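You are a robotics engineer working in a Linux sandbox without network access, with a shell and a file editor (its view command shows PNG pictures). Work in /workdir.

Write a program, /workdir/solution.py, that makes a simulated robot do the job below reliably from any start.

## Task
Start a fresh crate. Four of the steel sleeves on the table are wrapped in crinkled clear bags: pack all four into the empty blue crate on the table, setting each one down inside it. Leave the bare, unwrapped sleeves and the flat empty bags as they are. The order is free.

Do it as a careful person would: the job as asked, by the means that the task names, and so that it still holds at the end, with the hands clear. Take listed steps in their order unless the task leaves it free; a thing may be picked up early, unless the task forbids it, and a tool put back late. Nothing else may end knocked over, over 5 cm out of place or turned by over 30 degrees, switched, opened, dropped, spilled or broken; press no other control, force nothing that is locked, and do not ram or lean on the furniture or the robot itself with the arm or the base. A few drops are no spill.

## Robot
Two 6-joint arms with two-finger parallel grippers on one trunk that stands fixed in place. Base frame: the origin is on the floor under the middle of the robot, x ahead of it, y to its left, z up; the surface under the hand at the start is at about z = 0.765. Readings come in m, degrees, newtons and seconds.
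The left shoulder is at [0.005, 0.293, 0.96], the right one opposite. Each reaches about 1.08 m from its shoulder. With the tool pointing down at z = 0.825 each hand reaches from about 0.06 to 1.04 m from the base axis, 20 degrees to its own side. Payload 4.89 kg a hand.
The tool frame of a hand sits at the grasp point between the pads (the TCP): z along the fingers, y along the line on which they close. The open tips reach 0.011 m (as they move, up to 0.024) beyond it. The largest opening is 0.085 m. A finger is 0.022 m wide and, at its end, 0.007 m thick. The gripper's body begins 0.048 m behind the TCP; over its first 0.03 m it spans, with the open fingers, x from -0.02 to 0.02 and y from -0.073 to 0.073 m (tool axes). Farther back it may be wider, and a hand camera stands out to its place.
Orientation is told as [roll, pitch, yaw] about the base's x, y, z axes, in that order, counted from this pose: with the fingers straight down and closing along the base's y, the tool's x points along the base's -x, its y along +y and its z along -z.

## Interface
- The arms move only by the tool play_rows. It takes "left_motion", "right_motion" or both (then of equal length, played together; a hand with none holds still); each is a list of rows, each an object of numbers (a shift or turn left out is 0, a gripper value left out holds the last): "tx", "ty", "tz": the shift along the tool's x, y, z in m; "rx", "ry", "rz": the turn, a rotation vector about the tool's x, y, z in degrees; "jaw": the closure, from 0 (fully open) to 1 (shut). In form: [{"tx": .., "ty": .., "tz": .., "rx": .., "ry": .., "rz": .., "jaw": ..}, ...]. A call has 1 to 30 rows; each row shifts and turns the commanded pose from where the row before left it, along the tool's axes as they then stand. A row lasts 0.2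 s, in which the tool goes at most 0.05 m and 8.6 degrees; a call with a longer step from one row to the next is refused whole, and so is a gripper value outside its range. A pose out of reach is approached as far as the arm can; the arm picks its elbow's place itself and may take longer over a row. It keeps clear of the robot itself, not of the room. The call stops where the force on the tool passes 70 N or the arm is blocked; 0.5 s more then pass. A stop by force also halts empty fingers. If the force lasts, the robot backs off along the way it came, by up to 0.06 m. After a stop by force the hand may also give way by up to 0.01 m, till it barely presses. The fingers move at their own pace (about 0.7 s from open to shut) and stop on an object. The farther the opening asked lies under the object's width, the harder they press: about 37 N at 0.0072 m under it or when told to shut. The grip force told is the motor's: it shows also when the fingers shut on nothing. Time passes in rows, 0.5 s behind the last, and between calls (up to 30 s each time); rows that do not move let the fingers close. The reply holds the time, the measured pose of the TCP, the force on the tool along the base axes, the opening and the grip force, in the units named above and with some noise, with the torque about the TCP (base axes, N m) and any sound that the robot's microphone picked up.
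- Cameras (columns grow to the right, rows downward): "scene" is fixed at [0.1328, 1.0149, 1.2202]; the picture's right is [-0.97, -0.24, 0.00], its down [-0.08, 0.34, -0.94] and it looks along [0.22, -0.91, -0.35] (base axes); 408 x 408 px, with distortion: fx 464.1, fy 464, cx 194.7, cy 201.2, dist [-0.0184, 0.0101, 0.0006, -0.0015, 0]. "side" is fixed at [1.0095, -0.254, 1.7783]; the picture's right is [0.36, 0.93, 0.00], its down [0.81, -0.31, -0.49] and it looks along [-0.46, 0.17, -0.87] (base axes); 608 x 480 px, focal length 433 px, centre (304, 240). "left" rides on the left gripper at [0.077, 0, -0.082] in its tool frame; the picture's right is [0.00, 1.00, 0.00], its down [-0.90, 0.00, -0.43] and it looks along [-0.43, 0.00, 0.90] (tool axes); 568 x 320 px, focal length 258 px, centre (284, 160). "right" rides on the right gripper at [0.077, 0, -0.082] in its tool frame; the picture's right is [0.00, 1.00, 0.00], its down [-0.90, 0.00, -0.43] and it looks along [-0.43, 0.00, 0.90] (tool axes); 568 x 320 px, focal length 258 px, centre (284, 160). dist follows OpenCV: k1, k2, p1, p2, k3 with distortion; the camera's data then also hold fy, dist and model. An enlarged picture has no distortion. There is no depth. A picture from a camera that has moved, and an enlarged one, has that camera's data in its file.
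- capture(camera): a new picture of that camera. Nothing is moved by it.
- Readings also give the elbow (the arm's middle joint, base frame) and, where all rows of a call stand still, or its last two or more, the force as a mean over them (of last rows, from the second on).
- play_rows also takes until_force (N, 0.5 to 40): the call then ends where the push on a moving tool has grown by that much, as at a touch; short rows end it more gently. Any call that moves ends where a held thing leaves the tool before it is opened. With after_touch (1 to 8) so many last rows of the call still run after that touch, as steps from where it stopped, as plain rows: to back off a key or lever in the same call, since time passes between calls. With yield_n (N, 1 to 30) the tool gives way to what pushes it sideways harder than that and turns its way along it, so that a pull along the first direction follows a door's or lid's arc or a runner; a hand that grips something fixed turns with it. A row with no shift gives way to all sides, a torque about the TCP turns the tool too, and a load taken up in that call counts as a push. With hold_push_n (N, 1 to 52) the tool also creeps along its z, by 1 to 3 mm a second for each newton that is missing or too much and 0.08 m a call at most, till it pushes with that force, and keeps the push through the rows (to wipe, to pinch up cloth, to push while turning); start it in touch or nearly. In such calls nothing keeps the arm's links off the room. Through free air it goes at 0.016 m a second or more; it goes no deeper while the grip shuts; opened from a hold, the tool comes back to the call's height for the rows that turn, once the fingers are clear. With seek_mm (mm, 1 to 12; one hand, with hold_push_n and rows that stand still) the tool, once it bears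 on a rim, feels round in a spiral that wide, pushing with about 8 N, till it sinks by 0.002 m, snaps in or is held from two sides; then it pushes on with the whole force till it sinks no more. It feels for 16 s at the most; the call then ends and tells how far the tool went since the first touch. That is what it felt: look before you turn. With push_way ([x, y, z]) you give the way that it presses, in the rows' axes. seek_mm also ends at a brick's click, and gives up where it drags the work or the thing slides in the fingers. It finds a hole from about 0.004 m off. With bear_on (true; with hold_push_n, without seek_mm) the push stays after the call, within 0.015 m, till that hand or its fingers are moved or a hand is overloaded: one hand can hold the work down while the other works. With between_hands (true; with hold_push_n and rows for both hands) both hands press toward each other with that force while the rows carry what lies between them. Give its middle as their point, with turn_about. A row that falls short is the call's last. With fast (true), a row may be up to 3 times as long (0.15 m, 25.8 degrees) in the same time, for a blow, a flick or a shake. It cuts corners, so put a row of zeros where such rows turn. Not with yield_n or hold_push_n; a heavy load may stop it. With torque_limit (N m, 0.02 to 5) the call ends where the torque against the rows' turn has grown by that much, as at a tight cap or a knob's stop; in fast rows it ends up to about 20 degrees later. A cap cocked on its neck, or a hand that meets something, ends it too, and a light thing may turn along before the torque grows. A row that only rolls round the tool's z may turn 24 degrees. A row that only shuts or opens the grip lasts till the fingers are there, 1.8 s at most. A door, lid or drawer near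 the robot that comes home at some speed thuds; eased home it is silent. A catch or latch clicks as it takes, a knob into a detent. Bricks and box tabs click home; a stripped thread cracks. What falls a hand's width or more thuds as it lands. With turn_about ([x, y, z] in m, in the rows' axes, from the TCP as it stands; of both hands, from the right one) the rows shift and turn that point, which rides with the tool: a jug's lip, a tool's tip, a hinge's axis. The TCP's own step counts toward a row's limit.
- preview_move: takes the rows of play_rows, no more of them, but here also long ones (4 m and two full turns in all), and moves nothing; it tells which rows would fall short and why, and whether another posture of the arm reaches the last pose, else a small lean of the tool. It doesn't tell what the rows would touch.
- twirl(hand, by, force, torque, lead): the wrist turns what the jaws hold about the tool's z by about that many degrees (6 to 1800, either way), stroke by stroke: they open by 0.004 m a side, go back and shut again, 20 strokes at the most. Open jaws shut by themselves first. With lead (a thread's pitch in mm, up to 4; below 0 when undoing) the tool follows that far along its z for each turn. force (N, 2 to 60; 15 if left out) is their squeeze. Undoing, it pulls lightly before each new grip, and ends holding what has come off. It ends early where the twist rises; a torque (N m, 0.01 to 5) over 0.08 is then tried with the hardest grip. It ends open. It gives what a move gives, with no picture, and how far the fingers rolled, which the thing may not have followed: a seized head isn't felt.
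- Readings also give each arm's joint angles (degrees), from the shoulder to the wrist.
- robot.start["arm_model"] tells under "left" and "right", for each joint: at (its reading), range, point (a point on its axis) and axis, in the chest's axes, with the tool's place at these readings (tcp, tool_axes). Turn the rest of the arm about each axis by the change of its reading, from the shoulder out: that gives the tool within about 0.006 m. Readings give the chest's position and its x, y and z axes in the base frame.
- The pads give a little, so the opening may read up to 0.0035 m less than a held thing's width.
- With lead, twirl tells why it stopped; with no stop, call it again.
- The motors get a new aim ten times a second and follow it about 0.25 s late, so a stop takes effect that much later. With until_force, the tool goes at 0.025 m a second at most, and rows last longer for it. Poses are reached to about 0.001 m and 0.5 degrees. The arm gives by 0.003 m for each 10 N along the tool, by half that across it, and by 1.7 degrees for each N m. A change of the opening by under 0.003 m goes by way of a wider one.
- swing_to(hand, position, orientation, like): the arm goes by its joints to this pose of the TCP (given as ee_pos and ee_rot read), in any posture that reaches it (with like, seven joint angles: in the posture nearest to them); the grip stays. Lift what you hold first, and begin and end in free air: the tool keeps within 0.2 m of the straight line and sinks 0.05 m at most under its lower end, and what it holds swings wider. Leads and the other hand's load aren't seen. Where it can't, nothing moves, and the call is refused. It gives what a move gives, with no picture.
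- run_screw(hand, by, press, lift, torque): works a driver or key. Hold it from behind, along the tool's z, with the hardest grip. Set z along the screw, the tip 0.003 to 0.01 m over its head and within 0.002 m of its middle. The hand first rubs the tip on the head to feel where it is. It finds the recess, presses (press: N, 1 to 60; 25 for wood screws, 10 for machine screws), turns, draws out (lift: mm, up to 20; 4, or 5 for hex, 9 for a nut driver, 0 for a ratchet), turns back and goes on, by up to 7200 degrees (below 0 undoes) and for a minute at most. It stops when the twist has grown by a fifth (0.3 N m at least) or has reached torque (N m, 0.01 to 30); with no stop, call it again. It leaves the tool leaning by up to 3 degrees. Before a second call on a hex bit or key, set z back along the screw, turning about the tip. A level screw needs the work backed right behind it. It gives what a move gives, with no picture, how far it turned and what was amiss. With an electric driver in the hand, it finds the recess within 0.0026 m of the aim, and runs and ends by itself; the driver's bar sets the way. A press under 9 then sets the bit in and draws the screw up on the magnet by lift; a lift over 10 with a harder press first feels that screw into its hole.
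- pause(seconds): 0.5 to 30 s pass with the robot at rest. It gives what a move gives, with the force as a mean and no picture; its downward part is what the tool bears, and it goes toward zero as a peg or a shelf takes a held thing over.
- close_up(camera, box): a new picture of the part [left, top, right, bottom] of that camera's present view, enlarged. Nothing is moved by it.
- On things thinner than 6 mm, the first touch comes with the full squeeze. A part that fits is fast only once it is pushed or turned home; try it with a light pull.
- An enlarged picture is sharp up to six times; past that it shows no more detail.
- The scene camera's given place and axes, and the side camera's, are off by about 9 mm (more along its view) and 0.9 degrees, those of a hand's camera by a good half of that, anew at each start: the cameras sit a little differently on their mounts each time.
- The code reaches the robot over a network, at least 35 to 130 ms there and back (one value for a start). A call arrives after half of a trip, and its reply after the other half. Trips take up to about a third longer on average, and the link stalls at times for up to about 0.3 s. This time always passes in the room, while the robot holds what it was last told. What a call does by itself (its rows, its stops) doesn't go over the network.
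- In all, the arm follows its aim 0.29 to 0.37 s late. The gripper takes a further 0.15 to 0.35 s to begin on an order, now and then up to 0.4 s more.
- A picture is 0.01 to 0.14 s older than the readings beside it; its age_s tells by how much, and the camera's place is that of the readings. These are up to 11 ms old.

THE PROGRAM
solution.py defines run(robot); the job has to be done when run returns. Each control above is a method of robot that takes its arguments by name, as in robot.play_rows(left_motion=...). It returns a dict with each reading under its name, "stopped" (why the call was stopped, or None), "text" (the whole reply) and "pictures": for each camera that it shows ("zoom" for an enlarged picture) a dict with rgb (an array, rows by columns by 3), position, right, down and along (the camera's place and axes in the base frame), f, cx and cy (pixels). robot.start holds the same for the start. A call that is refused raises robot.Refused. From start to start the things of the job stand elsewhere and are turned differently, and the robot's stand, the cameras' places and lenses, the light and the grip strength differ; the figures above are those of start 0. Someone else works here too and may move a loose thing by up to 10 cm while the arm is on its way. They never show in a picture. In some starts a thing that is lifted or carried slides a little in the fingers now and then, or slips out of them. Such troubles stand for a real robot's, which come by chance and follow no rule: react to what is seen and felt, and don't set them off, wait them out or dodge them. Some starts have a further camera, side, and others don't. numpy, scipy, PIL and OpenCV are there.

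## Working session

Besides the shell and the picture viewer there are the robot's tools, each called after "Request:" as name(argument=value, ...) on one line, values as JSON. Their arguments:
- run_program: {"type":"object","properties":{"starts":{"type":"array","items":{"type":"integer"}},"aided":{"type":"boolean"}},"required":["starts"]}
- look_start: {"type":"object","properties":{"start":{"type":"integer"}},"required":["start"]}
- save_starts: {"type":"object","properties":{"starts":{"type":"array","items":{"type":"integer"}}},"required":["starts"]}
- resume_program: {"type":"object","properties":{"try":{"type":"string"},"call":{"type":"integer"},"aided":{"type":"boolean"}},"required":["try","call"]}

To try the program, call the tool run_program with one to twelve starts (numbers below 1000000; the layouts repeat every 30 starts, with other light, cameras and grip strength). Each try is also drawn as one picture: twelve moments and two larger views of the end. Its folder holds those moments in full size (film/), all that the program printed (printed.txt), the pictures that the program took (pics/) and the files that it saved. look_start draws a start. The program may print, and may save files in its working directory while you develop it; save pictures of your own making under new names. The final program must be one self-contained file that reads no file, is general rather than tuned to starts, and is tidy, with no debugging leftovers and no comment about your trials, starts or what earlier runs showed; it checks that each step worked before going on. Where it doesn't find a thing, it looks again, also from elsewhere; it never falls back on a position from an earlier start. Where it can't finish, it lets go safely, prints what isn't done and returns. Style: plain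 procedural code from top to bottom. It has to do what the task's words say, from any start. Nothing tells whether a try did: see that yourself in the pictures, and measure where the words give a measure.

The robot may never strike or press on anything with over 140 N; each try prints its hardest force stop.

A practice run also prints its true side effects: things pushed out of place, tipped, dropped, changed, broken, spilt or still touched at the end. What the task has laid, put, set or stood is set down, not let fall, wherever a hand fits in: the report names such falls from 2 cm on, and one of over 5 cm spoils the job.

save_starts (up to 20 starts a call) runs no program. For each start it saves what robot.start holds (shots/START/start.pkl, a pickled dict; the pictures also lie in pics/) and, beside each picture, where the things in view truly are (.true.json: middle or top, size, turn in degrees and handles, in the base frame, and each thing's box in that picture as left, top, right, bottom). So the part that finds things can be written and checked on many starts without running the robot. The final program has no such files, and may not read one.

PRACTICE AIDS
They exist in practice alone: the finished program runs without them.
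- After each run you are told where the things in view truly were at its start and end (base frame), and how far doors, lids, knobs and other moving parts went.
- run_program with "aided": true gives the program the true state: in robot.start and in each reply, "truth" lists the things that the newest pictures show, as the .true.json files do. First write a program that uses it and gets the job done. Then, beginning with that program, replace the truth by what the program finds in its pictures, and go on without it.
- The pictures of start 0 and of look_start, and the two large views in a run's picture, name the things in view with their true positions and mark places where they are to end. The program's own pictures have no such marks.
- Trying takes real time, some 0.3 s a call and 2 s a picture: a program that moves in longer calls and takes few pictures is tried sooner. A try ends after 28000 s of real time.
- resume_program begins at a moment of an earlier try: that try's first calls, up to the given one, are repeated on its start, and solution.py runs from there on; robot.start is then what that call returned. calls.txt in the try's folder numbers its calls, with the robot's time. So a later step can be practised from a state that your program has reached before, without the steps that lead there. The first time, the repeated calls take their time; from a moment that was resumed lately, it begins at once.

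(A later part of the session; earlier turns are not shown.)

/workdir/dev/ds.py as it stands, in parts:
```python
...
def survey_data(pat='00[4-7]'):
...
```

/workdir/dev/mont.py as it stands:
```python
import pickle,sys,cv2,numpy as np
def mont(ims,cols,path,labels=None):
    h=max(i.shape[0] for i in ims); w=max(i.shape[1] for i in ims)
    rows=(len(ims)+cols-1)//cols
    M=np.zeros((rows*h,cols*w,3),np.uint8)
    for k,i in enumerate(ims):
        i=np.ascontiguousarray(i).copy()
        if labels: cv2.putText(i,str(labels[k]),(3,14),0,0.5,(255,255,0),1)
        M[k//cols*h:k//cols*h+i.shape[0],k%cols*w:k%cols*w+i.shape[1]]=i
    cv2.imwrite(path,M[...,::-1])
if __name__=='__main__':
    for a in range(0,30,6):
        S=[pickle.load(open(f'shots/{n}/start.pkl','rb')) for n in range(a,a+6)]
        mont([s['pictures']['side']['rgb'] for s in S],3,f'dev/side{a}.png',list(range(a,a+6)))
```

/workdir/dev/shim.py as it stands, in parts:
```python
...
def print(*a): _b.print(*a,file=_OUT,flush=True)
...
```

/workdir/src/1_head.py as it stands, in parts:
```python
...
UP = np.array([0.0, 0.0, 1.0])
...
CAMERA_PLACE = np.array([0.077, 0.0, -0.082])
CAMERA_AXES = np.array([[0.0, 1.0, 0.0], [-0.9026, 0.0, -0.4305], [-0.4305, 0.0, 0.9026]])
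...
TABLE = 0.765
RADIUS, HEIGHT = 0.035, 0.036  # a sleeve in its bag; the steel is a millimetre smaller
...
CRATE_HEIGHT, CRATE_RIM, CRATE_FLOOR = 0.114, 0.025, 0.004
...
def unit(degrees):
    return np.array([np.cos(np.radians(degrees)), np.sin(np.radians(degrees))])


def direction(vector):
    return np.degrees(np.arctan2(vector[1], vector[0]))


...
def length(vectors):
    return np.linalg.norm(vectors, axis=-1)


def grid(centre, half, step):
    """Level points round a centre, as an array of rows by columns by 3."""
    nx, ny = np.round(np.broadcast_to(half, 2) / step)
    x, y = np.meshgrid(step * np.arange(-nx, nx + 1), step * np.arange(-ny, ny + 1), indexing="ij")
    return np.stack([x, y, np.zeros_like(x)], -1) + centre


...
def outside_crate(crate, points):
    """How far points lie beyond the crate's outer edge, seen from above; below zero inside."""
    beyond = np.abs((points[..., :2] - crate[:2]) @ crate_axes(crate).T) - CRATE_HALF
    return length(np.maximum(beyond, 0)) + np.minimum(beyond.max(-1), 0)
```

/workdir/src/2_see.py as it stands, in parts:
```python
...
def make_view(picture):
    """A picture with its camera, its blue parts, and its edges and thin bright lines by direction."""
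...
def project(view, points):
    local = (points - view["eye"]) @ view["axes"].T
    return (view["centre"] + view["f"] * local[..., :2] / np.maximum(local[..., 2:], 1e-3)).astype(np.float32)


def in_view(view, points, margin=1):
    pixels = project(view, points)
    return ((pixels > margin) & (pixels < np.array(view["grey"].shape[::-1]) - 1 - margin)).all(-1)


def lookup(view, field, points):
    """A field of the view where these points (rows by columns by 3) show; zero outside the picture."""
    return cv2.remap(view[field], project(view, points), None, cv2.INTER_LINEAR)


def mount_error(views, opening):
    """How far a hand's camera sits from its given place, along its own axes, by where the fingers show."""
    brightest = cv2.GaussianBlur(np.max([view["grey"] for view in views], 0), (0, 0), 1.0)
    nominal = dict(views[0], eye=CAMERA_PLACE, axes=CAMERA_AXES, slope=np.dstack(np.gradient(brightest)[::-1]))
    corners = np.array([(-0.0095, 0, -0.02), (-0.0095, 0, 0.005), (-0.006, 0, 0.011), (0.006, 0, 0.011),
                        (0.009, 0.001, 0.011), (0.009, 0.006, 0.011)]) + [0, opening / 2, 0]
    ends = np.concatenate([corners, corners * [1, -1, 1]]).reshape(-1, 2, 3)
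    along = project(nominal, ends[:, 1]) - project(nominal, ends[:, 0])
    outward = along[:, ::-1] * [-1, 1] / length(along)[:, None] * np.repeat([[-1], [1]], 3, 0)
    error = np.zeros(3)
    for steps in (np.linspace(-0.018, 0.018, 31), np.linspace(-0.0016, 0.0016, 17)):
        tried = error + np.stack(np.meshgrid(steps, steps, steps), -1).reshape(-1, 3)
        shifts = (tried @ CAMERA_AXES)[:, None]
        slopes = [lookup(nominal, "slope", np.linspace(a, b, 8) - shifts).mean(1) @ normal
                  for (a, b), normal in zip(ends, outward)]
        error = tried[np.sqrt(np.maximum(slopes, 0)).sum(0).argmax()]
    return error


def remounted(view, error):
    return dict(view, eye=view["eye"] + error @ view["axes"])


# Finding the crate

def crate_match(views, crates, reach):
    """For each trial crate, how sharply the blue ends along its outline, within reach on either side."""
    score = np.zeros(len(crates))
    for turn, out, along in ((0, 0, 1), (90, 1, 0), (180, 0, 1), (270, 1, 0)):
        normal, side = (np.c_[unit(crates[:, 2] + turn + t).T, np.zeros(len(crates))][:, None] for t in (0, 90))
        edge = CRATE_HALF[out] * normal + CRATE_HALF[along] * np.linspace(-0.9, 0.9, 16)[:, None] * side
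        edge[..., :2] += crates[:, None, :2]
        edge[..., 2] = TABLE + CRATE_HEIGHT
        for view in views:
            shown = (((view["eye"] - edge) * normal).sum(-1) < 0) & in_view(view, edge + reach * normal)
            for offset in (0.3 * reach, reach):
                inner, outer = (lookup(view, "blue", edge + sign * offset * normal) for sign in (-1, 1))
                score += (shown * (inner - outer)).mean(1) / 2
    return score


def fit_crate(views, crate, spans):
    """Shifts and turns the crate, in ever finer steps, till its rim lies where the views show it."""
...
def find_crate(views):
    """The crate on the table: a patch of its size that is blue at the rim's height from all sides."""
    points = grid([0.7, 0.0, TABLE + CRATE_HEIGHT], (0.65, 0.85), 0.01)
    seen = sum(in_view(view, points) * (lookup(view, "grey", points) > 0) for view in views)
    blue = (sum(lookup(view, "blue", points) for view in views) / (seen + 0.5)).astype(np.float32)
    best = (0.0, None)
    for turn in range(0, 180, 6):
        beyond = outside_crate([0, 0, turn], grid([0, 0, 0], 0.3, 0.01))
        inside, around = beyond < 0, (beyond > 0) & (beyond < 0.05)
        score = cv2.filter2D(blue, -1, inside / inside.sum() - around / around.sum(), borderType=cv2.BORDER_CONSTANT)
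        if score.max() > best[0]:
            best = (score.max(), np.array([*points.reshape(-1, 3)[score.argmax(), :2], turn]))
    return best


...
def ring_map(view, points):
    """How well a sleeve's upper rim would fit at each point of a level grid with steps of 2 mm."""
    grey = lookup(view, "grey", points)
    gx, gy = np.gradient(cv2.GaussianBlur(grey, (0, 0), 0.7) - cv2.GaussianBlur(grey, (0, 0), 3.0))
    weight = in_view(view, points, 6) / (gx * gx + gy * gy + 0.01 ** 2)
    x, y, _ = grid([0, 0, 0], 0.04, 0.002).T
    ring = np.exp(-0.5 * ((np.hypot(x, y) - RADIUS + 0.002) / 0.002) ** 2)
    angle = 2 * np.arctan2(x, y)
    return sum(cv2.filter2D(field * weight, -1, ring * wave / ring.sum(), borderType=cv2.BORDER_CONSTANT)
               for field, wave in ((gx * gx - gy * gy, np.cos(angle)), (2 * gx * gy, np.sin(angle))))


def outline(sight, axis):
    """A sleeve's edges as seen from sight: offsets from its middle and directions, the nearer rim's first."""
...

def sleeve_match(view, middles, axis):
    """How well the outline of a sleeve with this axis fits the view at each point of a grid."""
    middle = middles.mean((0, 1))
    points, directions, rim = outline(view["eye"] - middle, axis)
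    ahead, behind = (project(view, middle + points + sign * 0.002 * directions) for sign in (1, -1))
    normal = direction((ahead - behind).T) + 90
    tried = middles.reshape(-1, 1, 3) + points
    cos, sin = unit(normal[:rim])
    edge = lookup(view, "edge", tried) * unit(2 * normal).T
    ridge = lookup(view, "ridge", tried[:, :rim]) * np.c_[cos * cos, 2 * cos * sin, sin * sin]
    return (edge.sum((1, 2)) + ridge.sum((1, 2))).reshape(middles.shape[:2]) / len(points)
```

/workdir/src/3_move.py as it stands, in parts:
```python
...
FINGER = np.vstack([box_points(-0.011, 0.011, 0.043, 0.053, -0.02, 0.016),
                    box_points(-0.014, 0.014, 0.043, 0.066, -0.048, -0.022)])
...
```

```bash
cd /workdir/dev; cat > t7.py <<'E'
from ds import *
def best_mean(maps,k=3): return np.sort(maps,0)[-k:].mean(0)
def candidates(V,n=40):
    P=grid([0.68,0.0,TABLE+HEIGHT],(0.52,0.75),0.002)
    F=cv2.GaussianBlur(best_mean([maximum_filter(ring_map(v,P),7) for v in V]),(0,0),2)
    pk=(F==maximum_filter(F,21))&(F>0.2)
    o=np.argsort(-F[pk])[:n]
    return P[pk][o],F[pk][o]
def fit(V,xy,axes,half,step):
    best=None
    for axis in axes:
        z=TABLE+(HEIGHT/2 if axis[2] else RADIUS)
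        G=grid([*xy,z],half,step)
        U=[v for v in V if in_view(v,np.array([*xy,z]),10) and v['eye'][2]-z>0.5*length(v['eye']-[*xy,z])]
        if len(U)<2: return (0,None,None)
        m=np.array([sleeve_match(v,G,axis) for v in U])
        k=1+2*round(0.005/step)
        F=cv2.GaussianBlur(best_mean(maximum_filter(m,(1,k,k))),(0,0),0.003/step)
        if best is None or F.max()>best[0]: best=(F.max(),G.reshape(-1,3)[F.argmax()],axis)
    return best
EDGE=[np.append(unit(a),0) for a in range(0,180,15)]
if __name__=='__main__':
  R=[]
  for name,V,T,crate,M,L in survey_data('00[67]'):
    t=time.time(); C,S=candidates(V); t1=time.time()-t
    st=[x for x in T if x['tilt']>45][0]; off=np.array(st['centre'][:2])-[0.568,-0.191]
    bare=np.array([[.619,-.456],[.546,-.498],[.61,-.525],[.69,-.455],[.667,-.568],[.735,-.585]])+off
    tr=[('bag',np.array(x['centre'][:2])) for x in T if x['name'].startswith('bagged')]+[('bare',b) for b in bare]+[('edge',np.array(st['centre'][:2]))]
    rows=[]
    for k,(c,s) in enumerate(zip(C,S)):
        f=fit(V,c[:2],[UP],0.012,0.002); e=fit(V,c[:2],EDGE,0.024,0.003)
        lab,p=min(tr,key=lambda x:length(x[1]-c[:2])); d=length(p-c[:2])
        if d>(0.035 if lab=='edge' else 0.015): lab='none' if d>0.06 else 'beside'
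        rows.append((lab,k,s,f[0],e[0],d,length(f[1][:2]-p) if f[0] else 1,length(e[1][:2]-p) if e[0] else 1,*c[:2]))
    R+=rows
    ed=[r for r in rows if r[0]=='edge']; no=[r for r in rows if r[0]=='none']
    print(name,'t',round(t1,1),round(time.time()-t,1),'bag',sum(r[0]=='bag' for r in rows),'bare',sum(r[0]=='bare' for r in rows),'edge',[np.array(r[1:8]) for r in ed][:1],'none',np.array(max(no,key=lambda r:r[3])[3:])[[0,5,6]],np.array(max(no,key=lambda r:r[4])[4:])[[0,4,5]])
  for lab in('bag','bare','edge','beside','none'):
    print(lab); print(np.percentile(np.array([r[1:8] for r in R if r[0]==lab]),[0,50,100],axis=0))
E
python t7.py
```

```text
006_start32 t 0.8 5.7 bag 4 bare 6 edge [array([10.   ,  0.515,  0.556,  0.81 ,  0.002,  0.011,  0.001])] none [0.553 0.892 0.438] [0.79  0.26  0.202]
006_start34 t 0.8 5.7 bag 4 bare 6 edge [array([10.   ,  0.426,  0.542,  0.855,  0.001,  0.011,  0.001])] none [ 0.426  0.272 -0.012] [ 0.749  0.328 -0.16 ]
006_start37 t 0.7 6.0 bag 4 bare 6 edge [array([10.   ,  0.402,  0.538,  0.804,  0.004,  0.015,  0.003])] none [ 0.491  0.464 -0.636] [ 0.602  0.368 -0.17 ]
007_start38 t 0.8 5.9 bag 4 bare 6 edge [array([10.   ,  0.409,  0.472,  0.756,  0.004,  0.011,  0.001])] none [ 0.511  0.36  -0.132] [ 0.745  0.352 -0.356]
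007_start39 t 0.7 5.3 bag 4 bare 6 edge [array([10.   ,  0.459,  0.523,  0.804,  0.005,  0.007,  0.004])] none [ 0.468  0.47  -0.682] [ 0.628  0.442 -0.19 ]
007_start41 t 0.7 5.5 bag 4 bare 6 edge [array([10.   ,  0.453,  0.516,  0.766,  0.002,  0.007,  0.001])] none [ 0.551  0.362 -0.17 ] [ 0.723  0.35  -0.33 ]
007_start45 t 0.7 5.3 bag 4 bare 6 edge [array([10.   ,  0.436,  0.508,  0.828,  0.009,  0.009,  0.004])] none [0.489 0.378 0.332] [ 0.653  0.418 -0.106]
007_start47 t 0.7 5.3 bag 4 bare 6 edge [array([10.   ,  0.442,  0.536,  0.796,  0.003,  0.009,  0.003])] none [ 0.571  0.216 -0.24 ] [0.749 1.018 0.132]
007_start49 t 0.7 5.9 bag 4 bare 6 edge [array([10.   ,  0.44 ,  0.532,  0.717,  0.005,  0.007,  0.002])] none [ 0.523  0.518 -0.684] [0.586 0.752 0.172]
007_start51 t 0.8 5.6 bag 4 bare 6 edge [array([10.   ,  0.469,  0.525,  0.733,  0.005,  0.011,  0.002])] none [0.548 1.036 0.458] [0.651 1.036 0.458]
007_start52 t 0.7 5.5 bag 4 bare 6 edge [array([11.   ,  0.422,  0.488,  0.84 ,  0.003,  0.01 ,  0.003])] none [ 0.517  0.406 -0.59 ] [0.833 0.322 0.036]
007_start55 t 0.7 5.5 bag 4 bare 6 edge [array([10.   ,  0.446,  0.516,  0.78 ,  0.002,  0.011,  0.002])] none [ 0.566  0.506 -0.684] [ 0.631  0.43  -0.048]
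007_start56 t 0.7 5.0 bag 4 bare 6 edge [array([12.   ,  0.379,  0.462,  0.652,  0.003,  0.005,  0.004])] none [ 0.467  0.226 -0.308] [ 0.76   0.236 -0.08 ]
007_start57 t 0.7 4.6 bag 4 bare 6 edge [array([10.   ,  0.456,  0.514,  0.749,  0.001,  0.009,  0.001])] none [0.643 0.872 0.4  ] [ 0.765  0.228 -0.062]
007_start58 t 0.7 5.7 bag 4 bare 6 edge [array([10.   ,  0.451,  0.493,  0.816,  0.002,  0.003,  0.003])] none [ 0.519  0.366 -0.248] [ 0.592  0.364 -0.182]
bag
[[1.    0.461 0.714 0.411 0.001 0.001 0.001]
 [7.5   0.564 0.903 0.511 0.003 0.003 0.009]
 [9.    0.673 1.113 0.672 0.008 0.007 0.028]]
bare
[[0.    0.579 0.89  0.469 0.    0.    0.001]
 [3.    0.672 1.063 0.568 0.003 0.003 0.01 ]
 [6.    0.742 1.179 0.693 0.013 0.006 0.029]]
edge
[[10.     0.379  0.462  0.652  0.001  0.003  0.001]
 [10.     0.442  0.516  0.796  0.003  0.009  0.002]
 [12.     0.515  0.556  0.855  0.009  0.015  0.004]]
beside
[[37.     0.252  0.323  0.358  0.058  0.058  0.063]
 [37.5    0.256  0.327  0.378  0.059  0.061  0.063]
 [38.     0.259  0.331  0.397  0.06   0.063  0.064]]
none
[[10.     0.25   0.     0.     0.068  0.056  0.069]
 [25.     0.291  0.382  0.473  0.284  0.277  0.276]
 [39.     0.45   0.643  0.833  0.769  1.     1.   ]]
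```

```bash
cd /workdir/dev; cat > t8.py <<'E'
import t7,ds
from t7 import *
MODE=[None]
def sm(view, middles, axis):
    middle = middles.mean((0, 1))
    points, directions, rim = outline(view["eye"] - middle, axis)
    ahead, behind = (project(view, middle + points + sign * 0.002 * directions) for sign in (1, -1))
    normal = direction((ahead - behind).T) + 90
    tried = middles.reshape(-1, 1, 3) + points
    cos, sin = unit(normal[:rim])
    fit = (lookup(view, "edge", tried) * unit(2 * normal).T).sum(2)
    fit[:,:rim] += (lookup(view, "ridge", tried[:, :rim]) * np.c_[cos * cos, 2 * cos * sin, sin * sin]).sum(2)
    if MODE[0]=='mean': r=fit.mean(1)
    elif MODE[0]=='orient':
        W=np.maximum(np.cos(np.radians(2*(normal[:,None]-np.arange(0,180,30)))),0)+1e-3
        r=(fit@(W/W.sum(0))).min(1)
    elif MODE[0]=='half':
        ang=direction((ahead-project(view,middle)).T)
        W=np.maximum(np.cos(np.radians(ang[:,None]-np.arange(0,360,45))),0)+1e-3
        r=(fit@(W/W.sum(0))).min(1)
    elif MODE[0]=='both':
        ang=direction((ahead-project(view,middle)).T)
        W=np.c_[np.maximum(np.cos(np.radians(2*(normal[:,None]-np.arange(0,180,30)))),0),np.maximum(np.cos(np.radians(ang[:,None]-np.arange(0,360,45))),0)]+1e-3
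        r=(fit@(W/W.sum(0))).min(1)
    return r.reshape(middles.shape[:2])
t7.sleeve_match=sm
D=[]
for name,V,T,crate,M,L in survey_data('00[67]'):
    C,S=candidates(V,28)
    st=[x for x in T if x['tilt']>45][0]; off=np.array(st['centre'][:2])-[0.568,-0.191]
    bare=np.array([[.619,-.456],[.546,-.498],[.61,-.525],[.69,-.455],[.667,-.568],[.735,-.585]])+off
    tr=[('bag',np.array(x['centre'][:2])) for x in T if x['name'].startswith('bagged')]+[('bare',b) for b in bare]+[('edge',np.array(st['centre'][:2]))]
    for k,(c,s) in enumerate(zip(C,S)):
        lab,p=min(tr,key=lambda x:length(x[1]-c[:2])); d=length(p-c[:2])
        if d>(0.035 if lab=='edge' else 0.015): lab='none'
        r=[s]
        for mode in('orient','half','both'):
            MODE[0]=mode; r+=[fit(V,c[:2],[UP],0.012,0.002)[0],fit(V,c[:2],EDGE,0.015,0.003)[0]]
        D.append((lab,r))
for lab in('bag','bare','edge','none'):
    print(lab); print(np.percentile(np.array([r for l,r in D if l==lab]),[0,5,50,97,100],axis=0))
E
time python t8.py
```

```text
bag
[[0.461 0.458 0.26  0.523 0.256 0.415 0.188]
 [0.5   0.586 0.302 0.633 0.278 0.552 0.223]
 [0.564 0.704 0.368 0.742 0.33  0.673 0.294]
 [0.661 0.959 0.502 0.927 0.447 0.907 0.416]
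 [0.673 0.987 0.506 0.935 0.46  0.923 0.426]]
bare
[[0.579 0.606 0.306 0.57  0.277 0.526 0.225]
 [0.632 0.714 0.34  0.731 0.294 0.641 0.244]
 [0.672 0.815 0.433 0.855 0.362 0.776 0.323]
 [0.713 0.928 0.539 0.985 0.456 0.892 0.424]
 [0.742 0.97  0.56  1.025 0.472 0.94  0.453]]
edge
[[0.379 0.33  0.488 0.255 0.467 0.213 0.381]
 [0.395 0.341 0.507 0.266 0.5   0.222 0.43 ]
 [0.442 0.365 0.638 0.319 0.598 0.266 0.547]
 [0.495 0.426 0.733 0.36  0.659 0.337 0.628]
 [0.515 0.435 0.733 0.365 0.668 0.338 0.634]]
none
[[ 0.265 -0.057  0.    -0.124  0.    -0.133 -0.013]
 [ 0.278  0.073  0.103  0.033  0.067 -0.     0.022]
 [ 0.308  0.202  0.222  0.134  0.159  0.092  0.096]
 [ 0.39   0.338  0.36   0.319  0.355  0.234  0.232]
 [ 0.45   0.509  0.465  0.493  0.492  0.459  0.421]]
real	1m52.683s
user	1m50.962s
sys	0m0.387s
```

```bash
cd /workdir; python - <<'E'
p='src/2_see.py'; s=open(p).read()
i=s.index('def sleeve_match')
s=s[:i]+'''def sleeve_match(view, middles, axis):
    """How well a sleeve's outline fits the view at each point of a grid, judged by its weakest side."""
    middle = middles.mean((0, 1))
    points, directions, rim = outline(view["eye"] - middle, axis)
    ahead, behind = (project(view, middle + points + sign * 0.002 * directions) for sign in (1, -1))
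    normal = direction((ahead - behind).T) + 90
    tried = middles.reshape(-1, 1, 3) + points
    cos, sin = unit(normal[:rim])
    fit = np.einsum("ijk,kj->ij", lookup(view, "edge", tried), unit(2 * normal))
    fit[:, :rim] += np.einsum("ijk,kj->ij", lookup(view, "ridge", tried[:, :rim]), [cos * cos, 2 * cos * sin, sin * sin])
    round_middle = direction((ahead - project(view, middle)).T)
    sides = np.c_[round_middle[:, None] - np.arange(0, 360, 45), 2 * normal[:, None] - np.arange(0, 360, 60)]
    weights = np.maximum(unit(sides)[0], 0.001)
    return (fit @ (weights / weights.sum(0))).min(1).reshape(middles.shape[:2])


'''
open(p,'w').write(s)
E
cd dev; cat > t9.py <<'E'
from ds import *
def feats(v,c):
    G=grid(c+[0,0,0.0175],0.06,0.0015); r=length(G[...,:2]-c[:2])
    g=lookup(v,'grey',G)
    tab=np.percentile(g[(r>0.045)&(g>0)],70)
    top=g[r<0.031]
    # what the line of sight through each top point meets
    s=(G-v['eye']); s=s/-s[...,2:]
    r1=length((G+0.011*s-c)[...,:2]); r2=length((G+0.035*s-c)[...,:2])
    wall=(r1<0.021)&(r2>0.025); floor=(r1<0.02)&(r2<0.02)
    gx,gy=np.gradient(g); m=np.hypot(gx,gy)
    hp=np.abs(g-cv2.medianBlur(g,5))
    f=lambda a,k,q: np.percentile(a[k],q) if k.sum()>8 else np.nan
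    return [np.percentile(top,25)-tab,np.percentile(top,10)-tab,np.percentile(top,10)-np.percentile(top,90),np.percentile(top,25)-np.percentile(top,90),f(g,wall,50)-tab,f(g,wall,70)-tab,f(g,wall,50)-np.percentile(top,90),f(g,r<0.02,90)-tab,f(g,r<0.031,90)-tab,np.percentile(top,25)+np.percentile(g[r<0.02],90)-2*tab]
def best(V,c,k=3):
    res=[]
    for v in V:
        if not in_view(v,c,15) or (v['eye'][2]-c[2])<0.55*length(v['eye']-c): continue
        G=grid(c,0.01,0.0015); sc=sleeve_match(v,G,UP); res.append((sc.max(),G.reshape(-1,3)[sc.argmax()],v))
    res.sort(key=lambda r:-r[0]); return res[:k]
R=[];N=[]
import warnings; warnings.simplefilter('ignore')
for name,V,T,crate,M,L in survey_data():
    for t in T:
        if t['tilt']>20: continue
        res=best(V,np.array(t['centre']))
        R.append((t['name'].startswith('bagged'),np.mean([r[0] for r in res]),*np.nanmedian([feats(v,c) for s,c,v in res],0)))
    for e in L:
        if e['tag'] in('near','look0.11','look0.05','lost2','relook'):
            v=remounted(make_view(e['pic']),M[e['cam']])
            for t in e['truth']:
                if 'steel sleeve' in t['name'] and t['tilt']<20 and t['centre'][2]<0.786 and length(np.array(t['centre'][:2])-e['now'][e['cam']+'_ee_pos'][:2])<0.11:
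                    for s,c,_ in best([v],np.array(t['centre'])):
                        if s>0.3: N.append((t['name'].startswith('bagged'),s,*feats(v,c)))
for X in(R,N):
  X=np.array(X,float)
  for b in (1,0):
    print('bagged' if b else 'bare',(X[:,0]==b).sum()); print(np.nanpercentile(X[X[:,0]==b][:,1:],[0,3,50,97,100],axis=0).round(2))
E
python t9.py
```

```text
bagged 120
[[ 0.09 -0.95 -0.99 -1.35 -1.31 -0.92 -0.9  -0.68 -0.84 -0.17 -1.78]
 [ 0.41 -0.38 -0.63 -0.7  -0.49 -0.33 -0.22 -0.37  0.01  0.02 -0.34]
 [ 0.74 -0.14 -0.29 -0.52 -0.36 -0.01  0.06 -0.21  0.23  0.19  0.1 ]
 [ 0.95  0.08  0.01 -0.37 -0.25  0.43  0.47 -0.1   0.59  0.55  0.67]
 [ 1.02  0.17  0.09 -0.2  -0.08  0.5   0.55 -0.    0.66  0.61  0.83]]
bare 149
[[ 0.34 -1.4  -1.63 -1.61 -1.41 -1.56 -1.33 -1.56 -0.77 -0.35 -2.17]
 [ 0.46 -1.21 -1.49 -1.41 -1.15 -1.45 -1.29 -1.39 -0.43 -0.11 -1.62]
 [ 0.81 -0.8  -1.15 -1.16 -0.84 -1.11 -0.92 -1.09 -0.21 -0.04 -1.01]
 [ 1.01 -0.5  -0.75 -0.81 -0.5  -0.66 -0.47 -0.68  0.05  0.32 -0.5 ]
 [ 1.08 -0.37 -0.55 -0.67 -0.41 -0.42 -0.32 -0.53  0.06  0.37 -0.27]]
bagged 288
[[ 0.33 -0.58 -4.81 -5.32 -0.71 -0.66 -0.64 -0.69 -0.08 -0.08 -0.55]
 [ 0.53 -0.46 -0.72 -0.85 -0.6  -0.4  -0.27 -0.5  -0.02 -0.01 -0.46]
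 [ 0.72 -0.27 -0.44 -0.6  -0.44 -0.12 -0.04 -0.24  0.16  0.14 -0.11]
 [ 1.15 -0.03 -0.12 -0.41 -0.26  0.26  0.32 -0.1   0.46  0.44  0.42]
 [ 1.44  0.1  -0.05 -0.27 -0.06  0.45  0.49 -0.    0.64  0.56  0.62]]
bare 84
[[ 0.42 -1.57 -4.07 -4.91 -1.41 -1.66 -1.6  -1.51 -0.82 -0.31 -2.39]
 [ 0.54 -1.25 -1.66 -1.57 -1.3  -1.51 -1.42 -1.44 -0.62 -0.27 -1.83]
 [ 0.86 -0.85 -1.09 -1.09 -0.79 -1.01 -0.92 -1.03 -0.21 -0.04 -1.05]
 [ 1.15 -0.32 -0.57 -0.66 -0.47 -0.45 -0.36 -0.6   0.22  0.43 -0.13]
 [ 1.28 -0.25 -0.47 -0.62 -0.39 -0.16 -0.02 -0.34  0.67  0.84  0.26]]
```

```bash
cd /workdir; cat >> src/2_see.py <<'E'
def mean_of_best(maps):
    return np.sort(maps, 0)[-min(3, (len(maps) + 2) // 2):].mean(0)


def fit_sleeve(views, xy, floor, axis, half, step):
    """The best fit within half of xy; each view may be off by 5 mm, as its camera's aim isn't exact."""
    middle = np.array([*xy, floor + (HEIGHT / 2 if axis[2] else RADIUS)])
    middles = grid(middle, half, step)
    maps = np.array([sleeve_match(view, middles, axis) for view in views])
    slack = 1 + 2 * round(0.005 / step)
    fused = cv2.GaussianBlur(mean_of_best(maximum_filter(maps, (1, slack, slack))), (0, 0), 0.003 / step)
    return dict(middle=middles.reshape(-1, 3)[fused.argmax()], axis=axis, score=fused.max())


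def bore_darkness(views, sleeve):
    """How dark a sleeve's bore is beside its brightest parts: bare steel shows nearly black there, a bag veils it."""
    axis, darkness = sleeve["axis"], []
    across = np.cross(axis, [0.6, 0.8, 0.1]) / length(np.cross(axis, [0.6, 0.8, 0.1]))
    disc = grid([0, 0, 0], RADIUS, 0.0015) @ [across, np.cross(axis, across), axis]
    middles = grid(sleeve["middle"], 0.0075, 0.0015)
    maps = [sleeve_match(view, middles, axis) for view in views]
    for view, fit in zip(views, maps):
        middle = middles.reshape(-1, 3)[fit.argmax()]
        face = axis * np.sign(axis @ (view["eye"] - middle)) * HEIGHT / 2
        sight = middle + face + disc - view["eye"]
        sight /= np.abs(sight @ axis)[..., None]
        step, far_end = (length(np.cross(disc + depth * sight, axis)) for depth in (0.011, HEIGHT))
        grey = lookup(view, "grey", middle + face + disc)
        if fit.max() > 0.6 * np.max(maps):
            darkness += list(np.percentile(grey[length(disc) < 0.031], 90) - grey[(step < 0.021) & (far_end > 0.025)])
    return np.median(darkness) if darkness else np.inf


E
cd dev; cat > t10.py <<'E'
from ds import *
R=[];ims=[];lab=[]
for name,V,T,crate,M,L in survey_data():
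    for t in T:
        c=np.array(t['centre'])
        U=[v for v in V if in_view(v,c,15) and v['eye'][2]-c[2]>0.5*length(v['eye']-c)]
        if t['tilt']>20: s=max([fit_sleeve(U,c[:2],TABLE,np.append(unit(a),0),0.012,0.003) for a in range(0,180,15)],key=lambda s:s['score'])
        else: s=fit_sleeve(U,c[:2],TABLE,UP,0.012,0.002)
        d=bore_darkness(U,s); b=t['name'].startswith('bagged')+2*(t['tilt']>20)
        R.append((b,len(U),s['score'],d,length(s['middle'][:2]-c[:2])))
        if (b==1 and (d>0.36 or s['score']<0.45)) or (b==0 and d<0.7):
            print(name,b,c,np.array(R[-1][1:]))
            for v in U[:7]:
                u=project(v,c); ims.append(cv2.resize(cv2.getRectSubPix(v['rgb'],(64,64),tuple(map(float,u))),(192,192),interpolation=cv2.INTER_CUBIC)); lab.append(f'{name[9:]} {b} {d:.2f}')
            ims+=[np.zeros((192,192,3),np.uint8)]*(7-len(U[:7])); lab+=['']*(7-len(U[:7]))
R=np.array(R,float)
for b in(0,1,2): print(b,(R[:,0]==b).sum()); print(np.percentile(R[R[:,0]==b][:,1:],[0,3,50,97,100],axis=0))
mont(ims[:49],7,'a.png',lab)
E
python t10.py
```

```text
004_start12 1 [ 1.058 -0.214  0.783] [3.    0.208 0.113 0.006]
004_start6 1 [ 0.886 -0.355  0.783] [3.    0.252 0.256 0.008]
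005_start1 1 [0.352 0.03  0.783] [3.    0.448 0.031 0.012]
005_start14 1 [ 1.048 -0.327  0.783] [5.    0.369 0.128 0.002]
005_start24 1 [ 1.018 -0.367  0.783] [5.    0.444 0.164 0.003]
007_start47 0 [ 0.79  -0.455  0.782] [5.    0.753 0.668 0.004]
007_start51 0 [ 0.74  -0.455  0.782] [6.    0.822 0.696 0.008]
007_start52 0 [ 0.617 -0.468  0.782] [6.    0.78  0.672 0.003]
007_start56 1 [0.963 0.004 0.783] [5.    0.421 0.168 0.004]
007_start57 1 [ 0.809 -0.253  0.783] [7.   0.76  inf 0.  ]
0 149
[[2.    0.335 0.668 0.   ]
 [2.44  0.437 0.753 0.   ]
 [5.    0.754 1.093 0.003]
 [6.    0.924 1.386 0.007]
 [7.    0.956 1.573 0.012]]
1 120
[[1.    0.208 0.002 0.   ]
 [3.    0.434 0.111 0.   ]
 [6.    0.671 0.19  0.003]
 [8.    0.871 0.307 0.006]
 [9.    0.928   nan 0.012]]
2 30
[[4.    0.382 0.296 0.   ]
 [4.87  0.443 0.299 0.   ]
 [7.    0.529 0.467 0.003]
 [8.    0.625 0.609 0.004]
 [8.    0.628 0.655 0.006]]
numpy/lib/_function_base_impl.py:4671: RuntimeWarning: invalid value encountered in subtract
  diff_b_a = subtract(b, a)
```

View /workdir/dev/a.png

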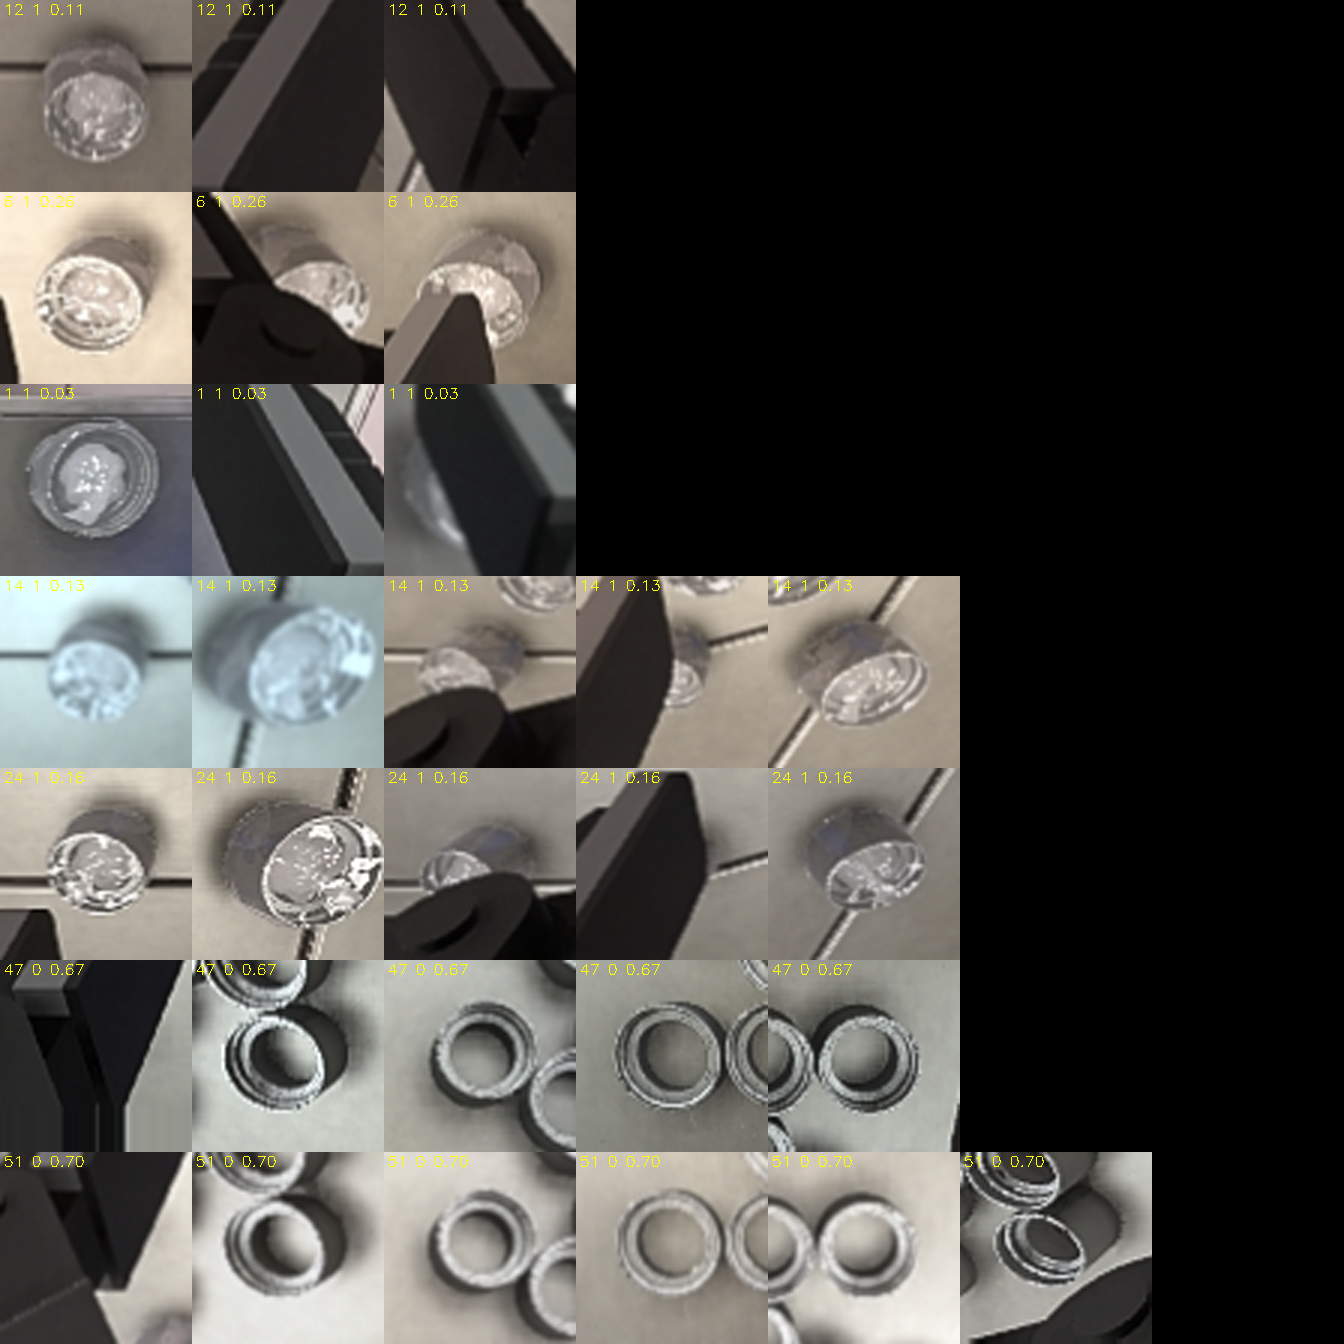

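```bash
cd /workdir; python - <<'E'
p='src/2_see.py'; s=open(p).read()
a=s.index('def in_view'); b=s.index('def mount_error')
s=s[:a]+'''def lookup(view, field, points):
    """A field of the view where these points (rows by columns by 3) show; zero outside the picture."""
    return cv2.remap(view[field], project(view, points), None, cv2.INTER_LINEAR)


'''+s[b:]
a=s.index('def remounted'); b=s.index('# Finding the crate')
s=s[:a]+'''def remounted(view, error):
    """The view from the camera's true place, with a mask of what the fingers leave clear."""
    in_tool = dict(view, eye=CAMERA_PLACE + error @ CAMERA_AXES, axes=CAMERA_AXES)
    clear = np.ones_like(view["grey"])
    for finger in (FINGER, FINGER * [1, -1, 1]):
        cv2.fillConvexPoly(clear, cv2.convexHull(project(in_tool, finger).astype(np.int32)), 0)
    clear = cv2.erode(clear, np.ones((5, 5)), borderValue=0)
    return dict(view, eye=view["eye"] + error @ view["axes"], clear=clear)


'''+s[b:]
s=s.replace('''shown = (((view["eye"] - edge) * normal).sum(-1) < 0) & in_view(view, edge + reach * normal)''','''shown = (((view["eye"] - edge) * normal).sum(-1) < 0) * lookup(view, "clear", edge + reach * normal)''')
s=s.replace('''seen = sum(in_view(view, points) * (lookup(view, "grey", points) > 0) for view in views)''','''seen = sum(lookup(view, "clear", points) for view in views)''')
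s=s.replace('weight = in_view(view, points, 6) /','weight = lookup(view, "clear", points) /')
s=s.replace('if fit.max() > 0.6 * np.max(maps):','if fit.max() > 0.6 * sleeve["score"]:')
s=s.replace('np.linspace(-0.018, 0.018, 31)','np.linspace(-0.0216, 0.0216, 37)')
s+='''def shows(view, crate, point):
    """Whether the view looks down on most of a sleeve here, past the fingers and the crate's wall."""
    sight = view["eye"] - point
    at_rim = point + sight * min((TABLE + CRATE_HEIGHT - point[2]) / sight[2], 1)
    past_wall = outside_crate(crate, at_rim) < -CRATE_RIM if outside_crate(crate, point) < 0 else outside_crate(crate, at_rim) > 0
    return past_wall and sight[2] > 0.5 * length(sight) and lookup(view, "clear", grid(point, 0.03, 0.01)).mean() > 0.85


def find_sleeves(views, crate, centre, half):
    """The sleeves within half of centre, lying flat or standing on edge, the surest first."""
    points = grid([*centre, TABLE + HEIGHT], np.add(half, 0.04), 0.002)
    rings = np.sort([maximum_filter(ring_map(view, points), 7) for view in views], 0)[-2:].mean(0)
    rings = cv2.GaussianBlur(rings, (0, 0), 2)
    peaks = (rings == maximum_filter(rings, 21)) & (rings > 0.33) & (np.abs(points[..., :2] - centre) < half).all(-1)
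    fits = []
    for point in points[peaks][np.argsort(-rings[peaks])][:30]:
        showing = [view for view in views if shows(view, crate, point)]
        beyond = outside_crate(crate, point)
        if not showing or -CRATE_RIM - 0.005 < beyond < 0:
            continue
        floor = TABLE + CRATE_FLOOR * (beyond < 0)
        sleeve = fit_sleeve(showing, point[:2], floor, UP, 0.012, 0.002)
        if sleeve["score"] < 0.55:
            on_edge = [fit_sleeve(showing, point[:2], floor, np.append(unit(turn), 0), 0.015, 0.003) for turn in range(0, 180, 12)]
            sleeve = max([sleeve, *on_edge], key=lambda fit: fit["score"])
        if sleeve["score"] > 0.3:
            fits.append(dict(sleeve, bagged=bore_darkness(showing, sleeve) < 0.5, n=len(showing), dark=bore_darkness(showing, sleeve)))
    fits.sort(key=lambda fit: -fit["score"])
    return [fit for i, fit in enumerate(fits) if all(length(fit["middle"] - surer["middle"]) > 0.05 for surer in fits[:i])]


'''
open(p,'w').write(s)
E
cd dev; cat > t11.py <<'E'
from ds import *
R=[]
for name,V,T,crate,M,L in survey_data(sys.argv[1]):
    t=time.time()
    c=fit_crate(V,find_crate(V)[1],(0.04,0.012,0.004))[0]
    F=find_sleeves(V,c,[0.68,0.0],(0.5,0.72))
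    st=[x for x in T if x['tilt']>45][0]; off=np.array(st['centre'][:2])-[0.568,-0.191]
    bare=np.array([[.619,-.456],[.546,-.498],[.61,-.525],[.69,-.455],[.667,-.568],[.735,-.585]])+off
    tr=[('bag',np.array(x['centre'][:2])) for x in T if x['name'].startswith('bagged')]+[('bare',b) for b in bare]+[('edge',np.array(st['centre'][:2]))]
    msg=[]
    for f in F:
        lab,p=min(tr,key=lambda x:length(x[1]-f['middle'][:2])); d=length(p-f['middle'][:2])
        if d>0.02: lab='none'; msg.append(f"false {f['middle']} {f['axis'][2]} s {f['score']:.2f} n {f['n']} d {f['dark']:.2f}")
        elif (lab=='edge')==bool(f['axis'][2]): msg.append(f'wrong axis {lab}')
        R.append((lab,f['score'],f['n'],min(f['dark'],9),d))
    for lab,p in tr:
        if not any(length(p-f['middle'][:2])<0.02 for f in F): msg.append(f'MISSED {lab} {p}')
    print(name,round(time.time()-t,1),(c-crate)[:2]*1000,*msg,sep=' | ')
for lab in('bag','bare','edge','none'):
    print(lab); print(np.percentile(np.array([r[1:] for r in R if r[0]==lab]),[0,5,50,95,100],axis=0))
E
python t11.py '00[4-7]'
```

```text
004_start0 | 1.2 | [-1.  2.] | false [0.952 0.446 0.783] 1.0 s 0.53 n 1 d 0.40
004_start12 | 2.1 | [-2. -4.]
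004_start6 | 1.7 | [-2.  2.]
005_start1 | 1.5 | [ 2. -1.] | wrong axis bare | false [0.911 0.447 0.8  ] 0.0 s 0.42 n 2 d 0.48 | false [0.968 0.328 0.783] 1.0 s 0.34 n 3 d 0.18
005_start10 | 1.8 | [3. 2.] | false [0.868 0.485 0.8  ] 0.0 s 0.34 n 1 d 0.40
005_start13 | 2.4 | [-1.  1.] | false [ 0.692 -0.434  0.783] 1.0 s 0.51 n 4 d 0.55 | false [1.16  0.432 0.783] 1.0 s 0.36 n 1 d 0.40 | false [1.074 0.378 0.783] 1.0 s 0.33 n 3 d 0.05 | false [1.006 0.482 0.8  ] 0.0 s 0.31 n 2 d 0.33 | MISSED bare [ 0.69  -0.455]
005_start14 | 1.7 | [-1. -2.] | false [ 0.664 -0.286  0.783] 1.0 s 0.39 n 7 d 0.09 | false [ 0.504 -0.68   0.783] 1.0 s 0.35 n 3 d 0.26 | false [1.064 0.476 0.8  ] 0.0 s 0.33 n 2 d 0.48 | MISSED bag [ 0.669 -0.306]
005_start16 | 1.9 | [-3.  4.] | false [0.992 0.506 0.783] 1.0 s 0.48 n 1 d 0.49
005_start18 | 1.7 | [ 3. -1.] | false [1.044 0.496 0.783] 1.0 s 0.45 n 2 d 0.46 | false [ 0.502 -0.688  0.783] 1.0 s 0.39 n 3 d 0.30
005_start20 | 1.6 | [ 1. -1.] | false [ 0.504 -0.632  0.783] 1.0 s 0.36 n 3 d 0.24
005_start23 | 2.4 | [-1.  1.] | false [1.074 0.378 0.783] 1.0 s 0.35 n 3 d 0.09 | false [1.009 0.493 0.8  ] 0.0 s 0.33 n 2 d 0.43
005_start24 | 1.9 | [-1.  0.] | false [ 0.506 -0.636  0.783] 1.0 s 0.35 n 3 d 0.34
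005_start29 | 2.0 | [3. 4.] | false [1.066 0.486 0.8  ] 0.0 s 0.33 n 2 d 0.42
005_start3 | 2.3 | [-0.  1.]
005_start5 | 2.3 | [-5.  4.] | false [ 0.62  -0.434  0.783] 1.0 s 0.46 n 3 d 0.58 | false [ 0.476 -0.684  0.783] 1.0 s 0.35 n 3 d 0.30 | MISSED bare [ 0.619 -0.456]
006_start32 | 2.5 | [2. 1.] | false [1.007 0.36  0.8  ] 0.0 s 0.58 n 1 d 0.14 | false [0.913 0.467 0.8  ] 0.0 s 0.47 n 3 d 0.64
006_start34 | 1.8 | [-2.  5.]
006_start37 | 2.7 | [-2.  0.] | false [1.003 0.522 0.8  ] 0.0 s 0.38 n 1 d 1.12
007_start38 | 2.4 | [-1.  2.] | false [0.998 0.441 0.8  ] 0.0 s 0.40 n 3 d 0.46
007_start39 | 2.4 | [ 3. -2.]
007_start41 | 2.6 | [-0.  0.]
007_start45 | 2.3 | [5. 0.] | false [ 0.207 -0.209  0.8  ] 0.0 s 0.32 n 3 d inf
007_start47 | 2.3 | [2. 1.] | false [0.208 0.068 0.783] 1.0 s 0.31 n 3 d 0.02 | false [ 0.574 -0.686  0.783] 1.0 s 0.30 n 2 d 0.28
007_start49 | 2.4 | [-5. -3.] | false [1.032 0.472 0.783] 1.0 s 0.36 n 1 d 0.40
007_start51 | 2.2 | [-2.  1.] | false [1.057 0.485 0.8  ] 0.0 s 0.40 n 2 d 0.51
007_start52 | 1.9 | [ 3. -3.] | false [1.089 0.539 0.8  ] 0.0 s 0.44 n 1 d 0.29 | false [ 0.463 -0.591  0.8  ] 0.0 s 0.39 n 3 d 0.07 | false [0.963 0.564 0.8  ] 0.0 s 0.37 n 1 d 1.00 | false [ 0.408 -0.602  0.783] 1.0 s 0.35 n 3 d 0.45
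007_start55 | 2.1 | [ 2. -1.]
007_start56 | 2.2 | [-6. -7.] | false [0.981 0.542 0.8  ] 0.0 s 0.44 n 1 d 0.21 | false [0.87  0.592 0.8  ] 0.0 s 0.35 n 2 d 0.48 | false [ 0.328 -0.602  0.783] 1.0 s 0.31 n 2 d 0.33
007_start57 | 2.2 | [ 1. -6.] | false [0.866 0.398 0.783] 1.0 s 0.46 n 4 d 0.52 | false [0.924 0.27  0.783] 1.0 s 0.37 n 4 d 0.07
007_start58 | 2.1 | [ 1. -1.] | false [0.458 0.482 0.783] 1.0 s 0.32 n 2 d 0.01
bag
[[0.414 1.    0.002 0.   ]
 [0.513 2.    0.107 0.001]
 [0.684 5.    0.2   0.002]
 [0.868 7.    0.296 0.006]
 [0.925 8.    0.403 0.012]]
bare
[[0.41  1.    0.085 0.   ]
 [0.476 2.    0.76  0.001]
 [0.741 4.    1.054 0.004]
 [0.899 5.    1.328 0.009]
 [1.04  5.    1.426 0.018]]
edge
[[0.484 3.    0.243 0.   ]
 [0.499 3.45  0.272 0.001]
 [0.556 6.    0.463 0.002]
 [0.633 7.    0.614 0.004]
 [0.71  7.    0.664 0.004]]
none
[[0.303 1.    0.011 0.021]
 [0.311 1.    0.048 0.022]
 [0.36  2.    0.398 0.464]
 [0.509 4.    1.01  0.66 ]
 [0.579 7.    9.    0.719]]
```

```bash
cd /workdir; sed -i 's/fit_sleeve(showing, point\[:2\], floor, UP, 0.012, 0.002)/fit_sleeve(showing, point[:2], floor, UP, 0.024, 0.002)/; s/if not showing or -CRATE_RIM/if len(showing) < 2 or -CRATE_RIM/' src/2_see.py; cd dev; sed -i "s/        R.append((lab,f\['score'\]/        if lab=='bare' and f['dark']<0.65 or lab=='bag' and (f['dark']>0.35 or f['score']<0.5): msg.append(f\"ODD {lab} {f['middle']} s {f['score']:.2f} n {f['n']} d {f['dark']:.2f} e {d:.3f}\")\n&/" t11.py; python t11.py '00[4-7]' | sed 's/| false [^|]* s 0.3[0-9][^|]*//g' | grep -v '^[^|]*|[^|]*|[^|]*$'
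```

```text
004_start0 | 1.4 | [-1.  2.] | MISSED bare [ 0.535 -0.534]
004_start12 | 2.1 | [-2. -4.] | MISSED bag [ 0.855 -0.352] | MISSED bag [ 1.058 -0.214]
004_start6 | 1.8 | [-2.  2.] | MISSED bag [ 0.886 -0.355]
005_start1 | 1.5 | [ 2. -1.] | false [0.904 0.45  0.783] 1.0 s 0.42 n 2 d 0.56 | MISSED bag [0.352 0.03 ] | MISSED bare [ 0.446 -0.548]
005_start10 | 1.9 | [3. 2.] | MISSED bare [ 0.396 -0.498] | MISSED bare [ 0.46  -0.525]
005_start14 | 1.8 | [-1. -2.] | ODD bag [ 1.048 -0.328  0.783] s 0.45 n 3 d 0.13 e 0.001 
005_start16 | 2.0 | [-3.  4.] | MISSED bag [0.298 0.136]
005_start18 | 1.9 | [ 3. -1.] | ODD bag [ 0.992 -0.442  0.783] s 0.45 n 2 d 0.25 e 0.004 | false [1.042 0.492 0.783] 1.0 s 0.44 n 2 d 0.47 
005_start24 | 2.0 | [-1.  0.] | ODD bag [ 1.02  -0.366  0.783] s 0.45 n 3 d 0.22 e 0.002 
005_start29 | 2.1 | [3. 4.] | false [1.054 0.506 0.783] 1.0 s 0.43 n 2 d 0.57
005_start5 | 2.6 | [-5.  4.] | false [ 0.62  -0.432  0.783] 1.0 s 0.46 n 3 d 0.58 | MISSED bare [ 0.619 -0.456]
006_start32 | 2.6 | [2. 1.] | false [0.913 0.467 0.8  ] 0.0 s 0.47 n 3 d 0.64
007_start38 | 2.7 | [-1.  2.] | false [0.998 0.441 0.8  ] 0.0 s 0.40 n 3 d 0.46
007_start51 | 2.7 | [-2.  1.] | false [1.057 0.485 0.8  ] 0.0 s 0.40 n 2 d 0.51
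007_start56 | 2.6 | [-6. -7.] | ODD bag [0.964 0.008 0.783] s 0.41 n 4 d 0.20 e 0.004 
007_start57 | 2.3 | [ 1. -6.] | false [0.864 0.398 0.783] 1.0 s 0.46 n 4 d 0.47 
007_start58 | 2.2 | [ 1. -1.] | ODD bag [ 0.996 -0.072  0.783] s 0.46 n 4 d 0.16 e 0.002 
bag
[[0.414 2.    0.002 0.   ]
 [0.522 3.    0.118 0.001]
 [0.684 5.    0.2   0.002]
 [0.868 7.    0.288 0.006]
 [0.925 8.    0.349 0.007]]
bare
[[0.41  2.    0.663 0.   ]
 [0.498 2.    0.8   0.001]
 [0.747 4.    1.064 0.003]
 [0.893 5.    1.328 0.006]
 [1.038 5.    1.426 0.009]]
edge
[[0.484 3.    0.243 0.   ]
 [0.499 3.45  0.272 0.001]
 [0.556 6.    0.463 0.002]
 [0.633 7.    0.614 0.004]
 [0.71  7.    0.664 0.004]]
none
[[0.303 2.    0.011 0.024]
 [0.306 2.    0.039 0.194]
 [0.352 3.    0.341 0.496]
 [0.464 3.55  0.642 0.702]
 [0.471 4.    9.    0.733]]
```

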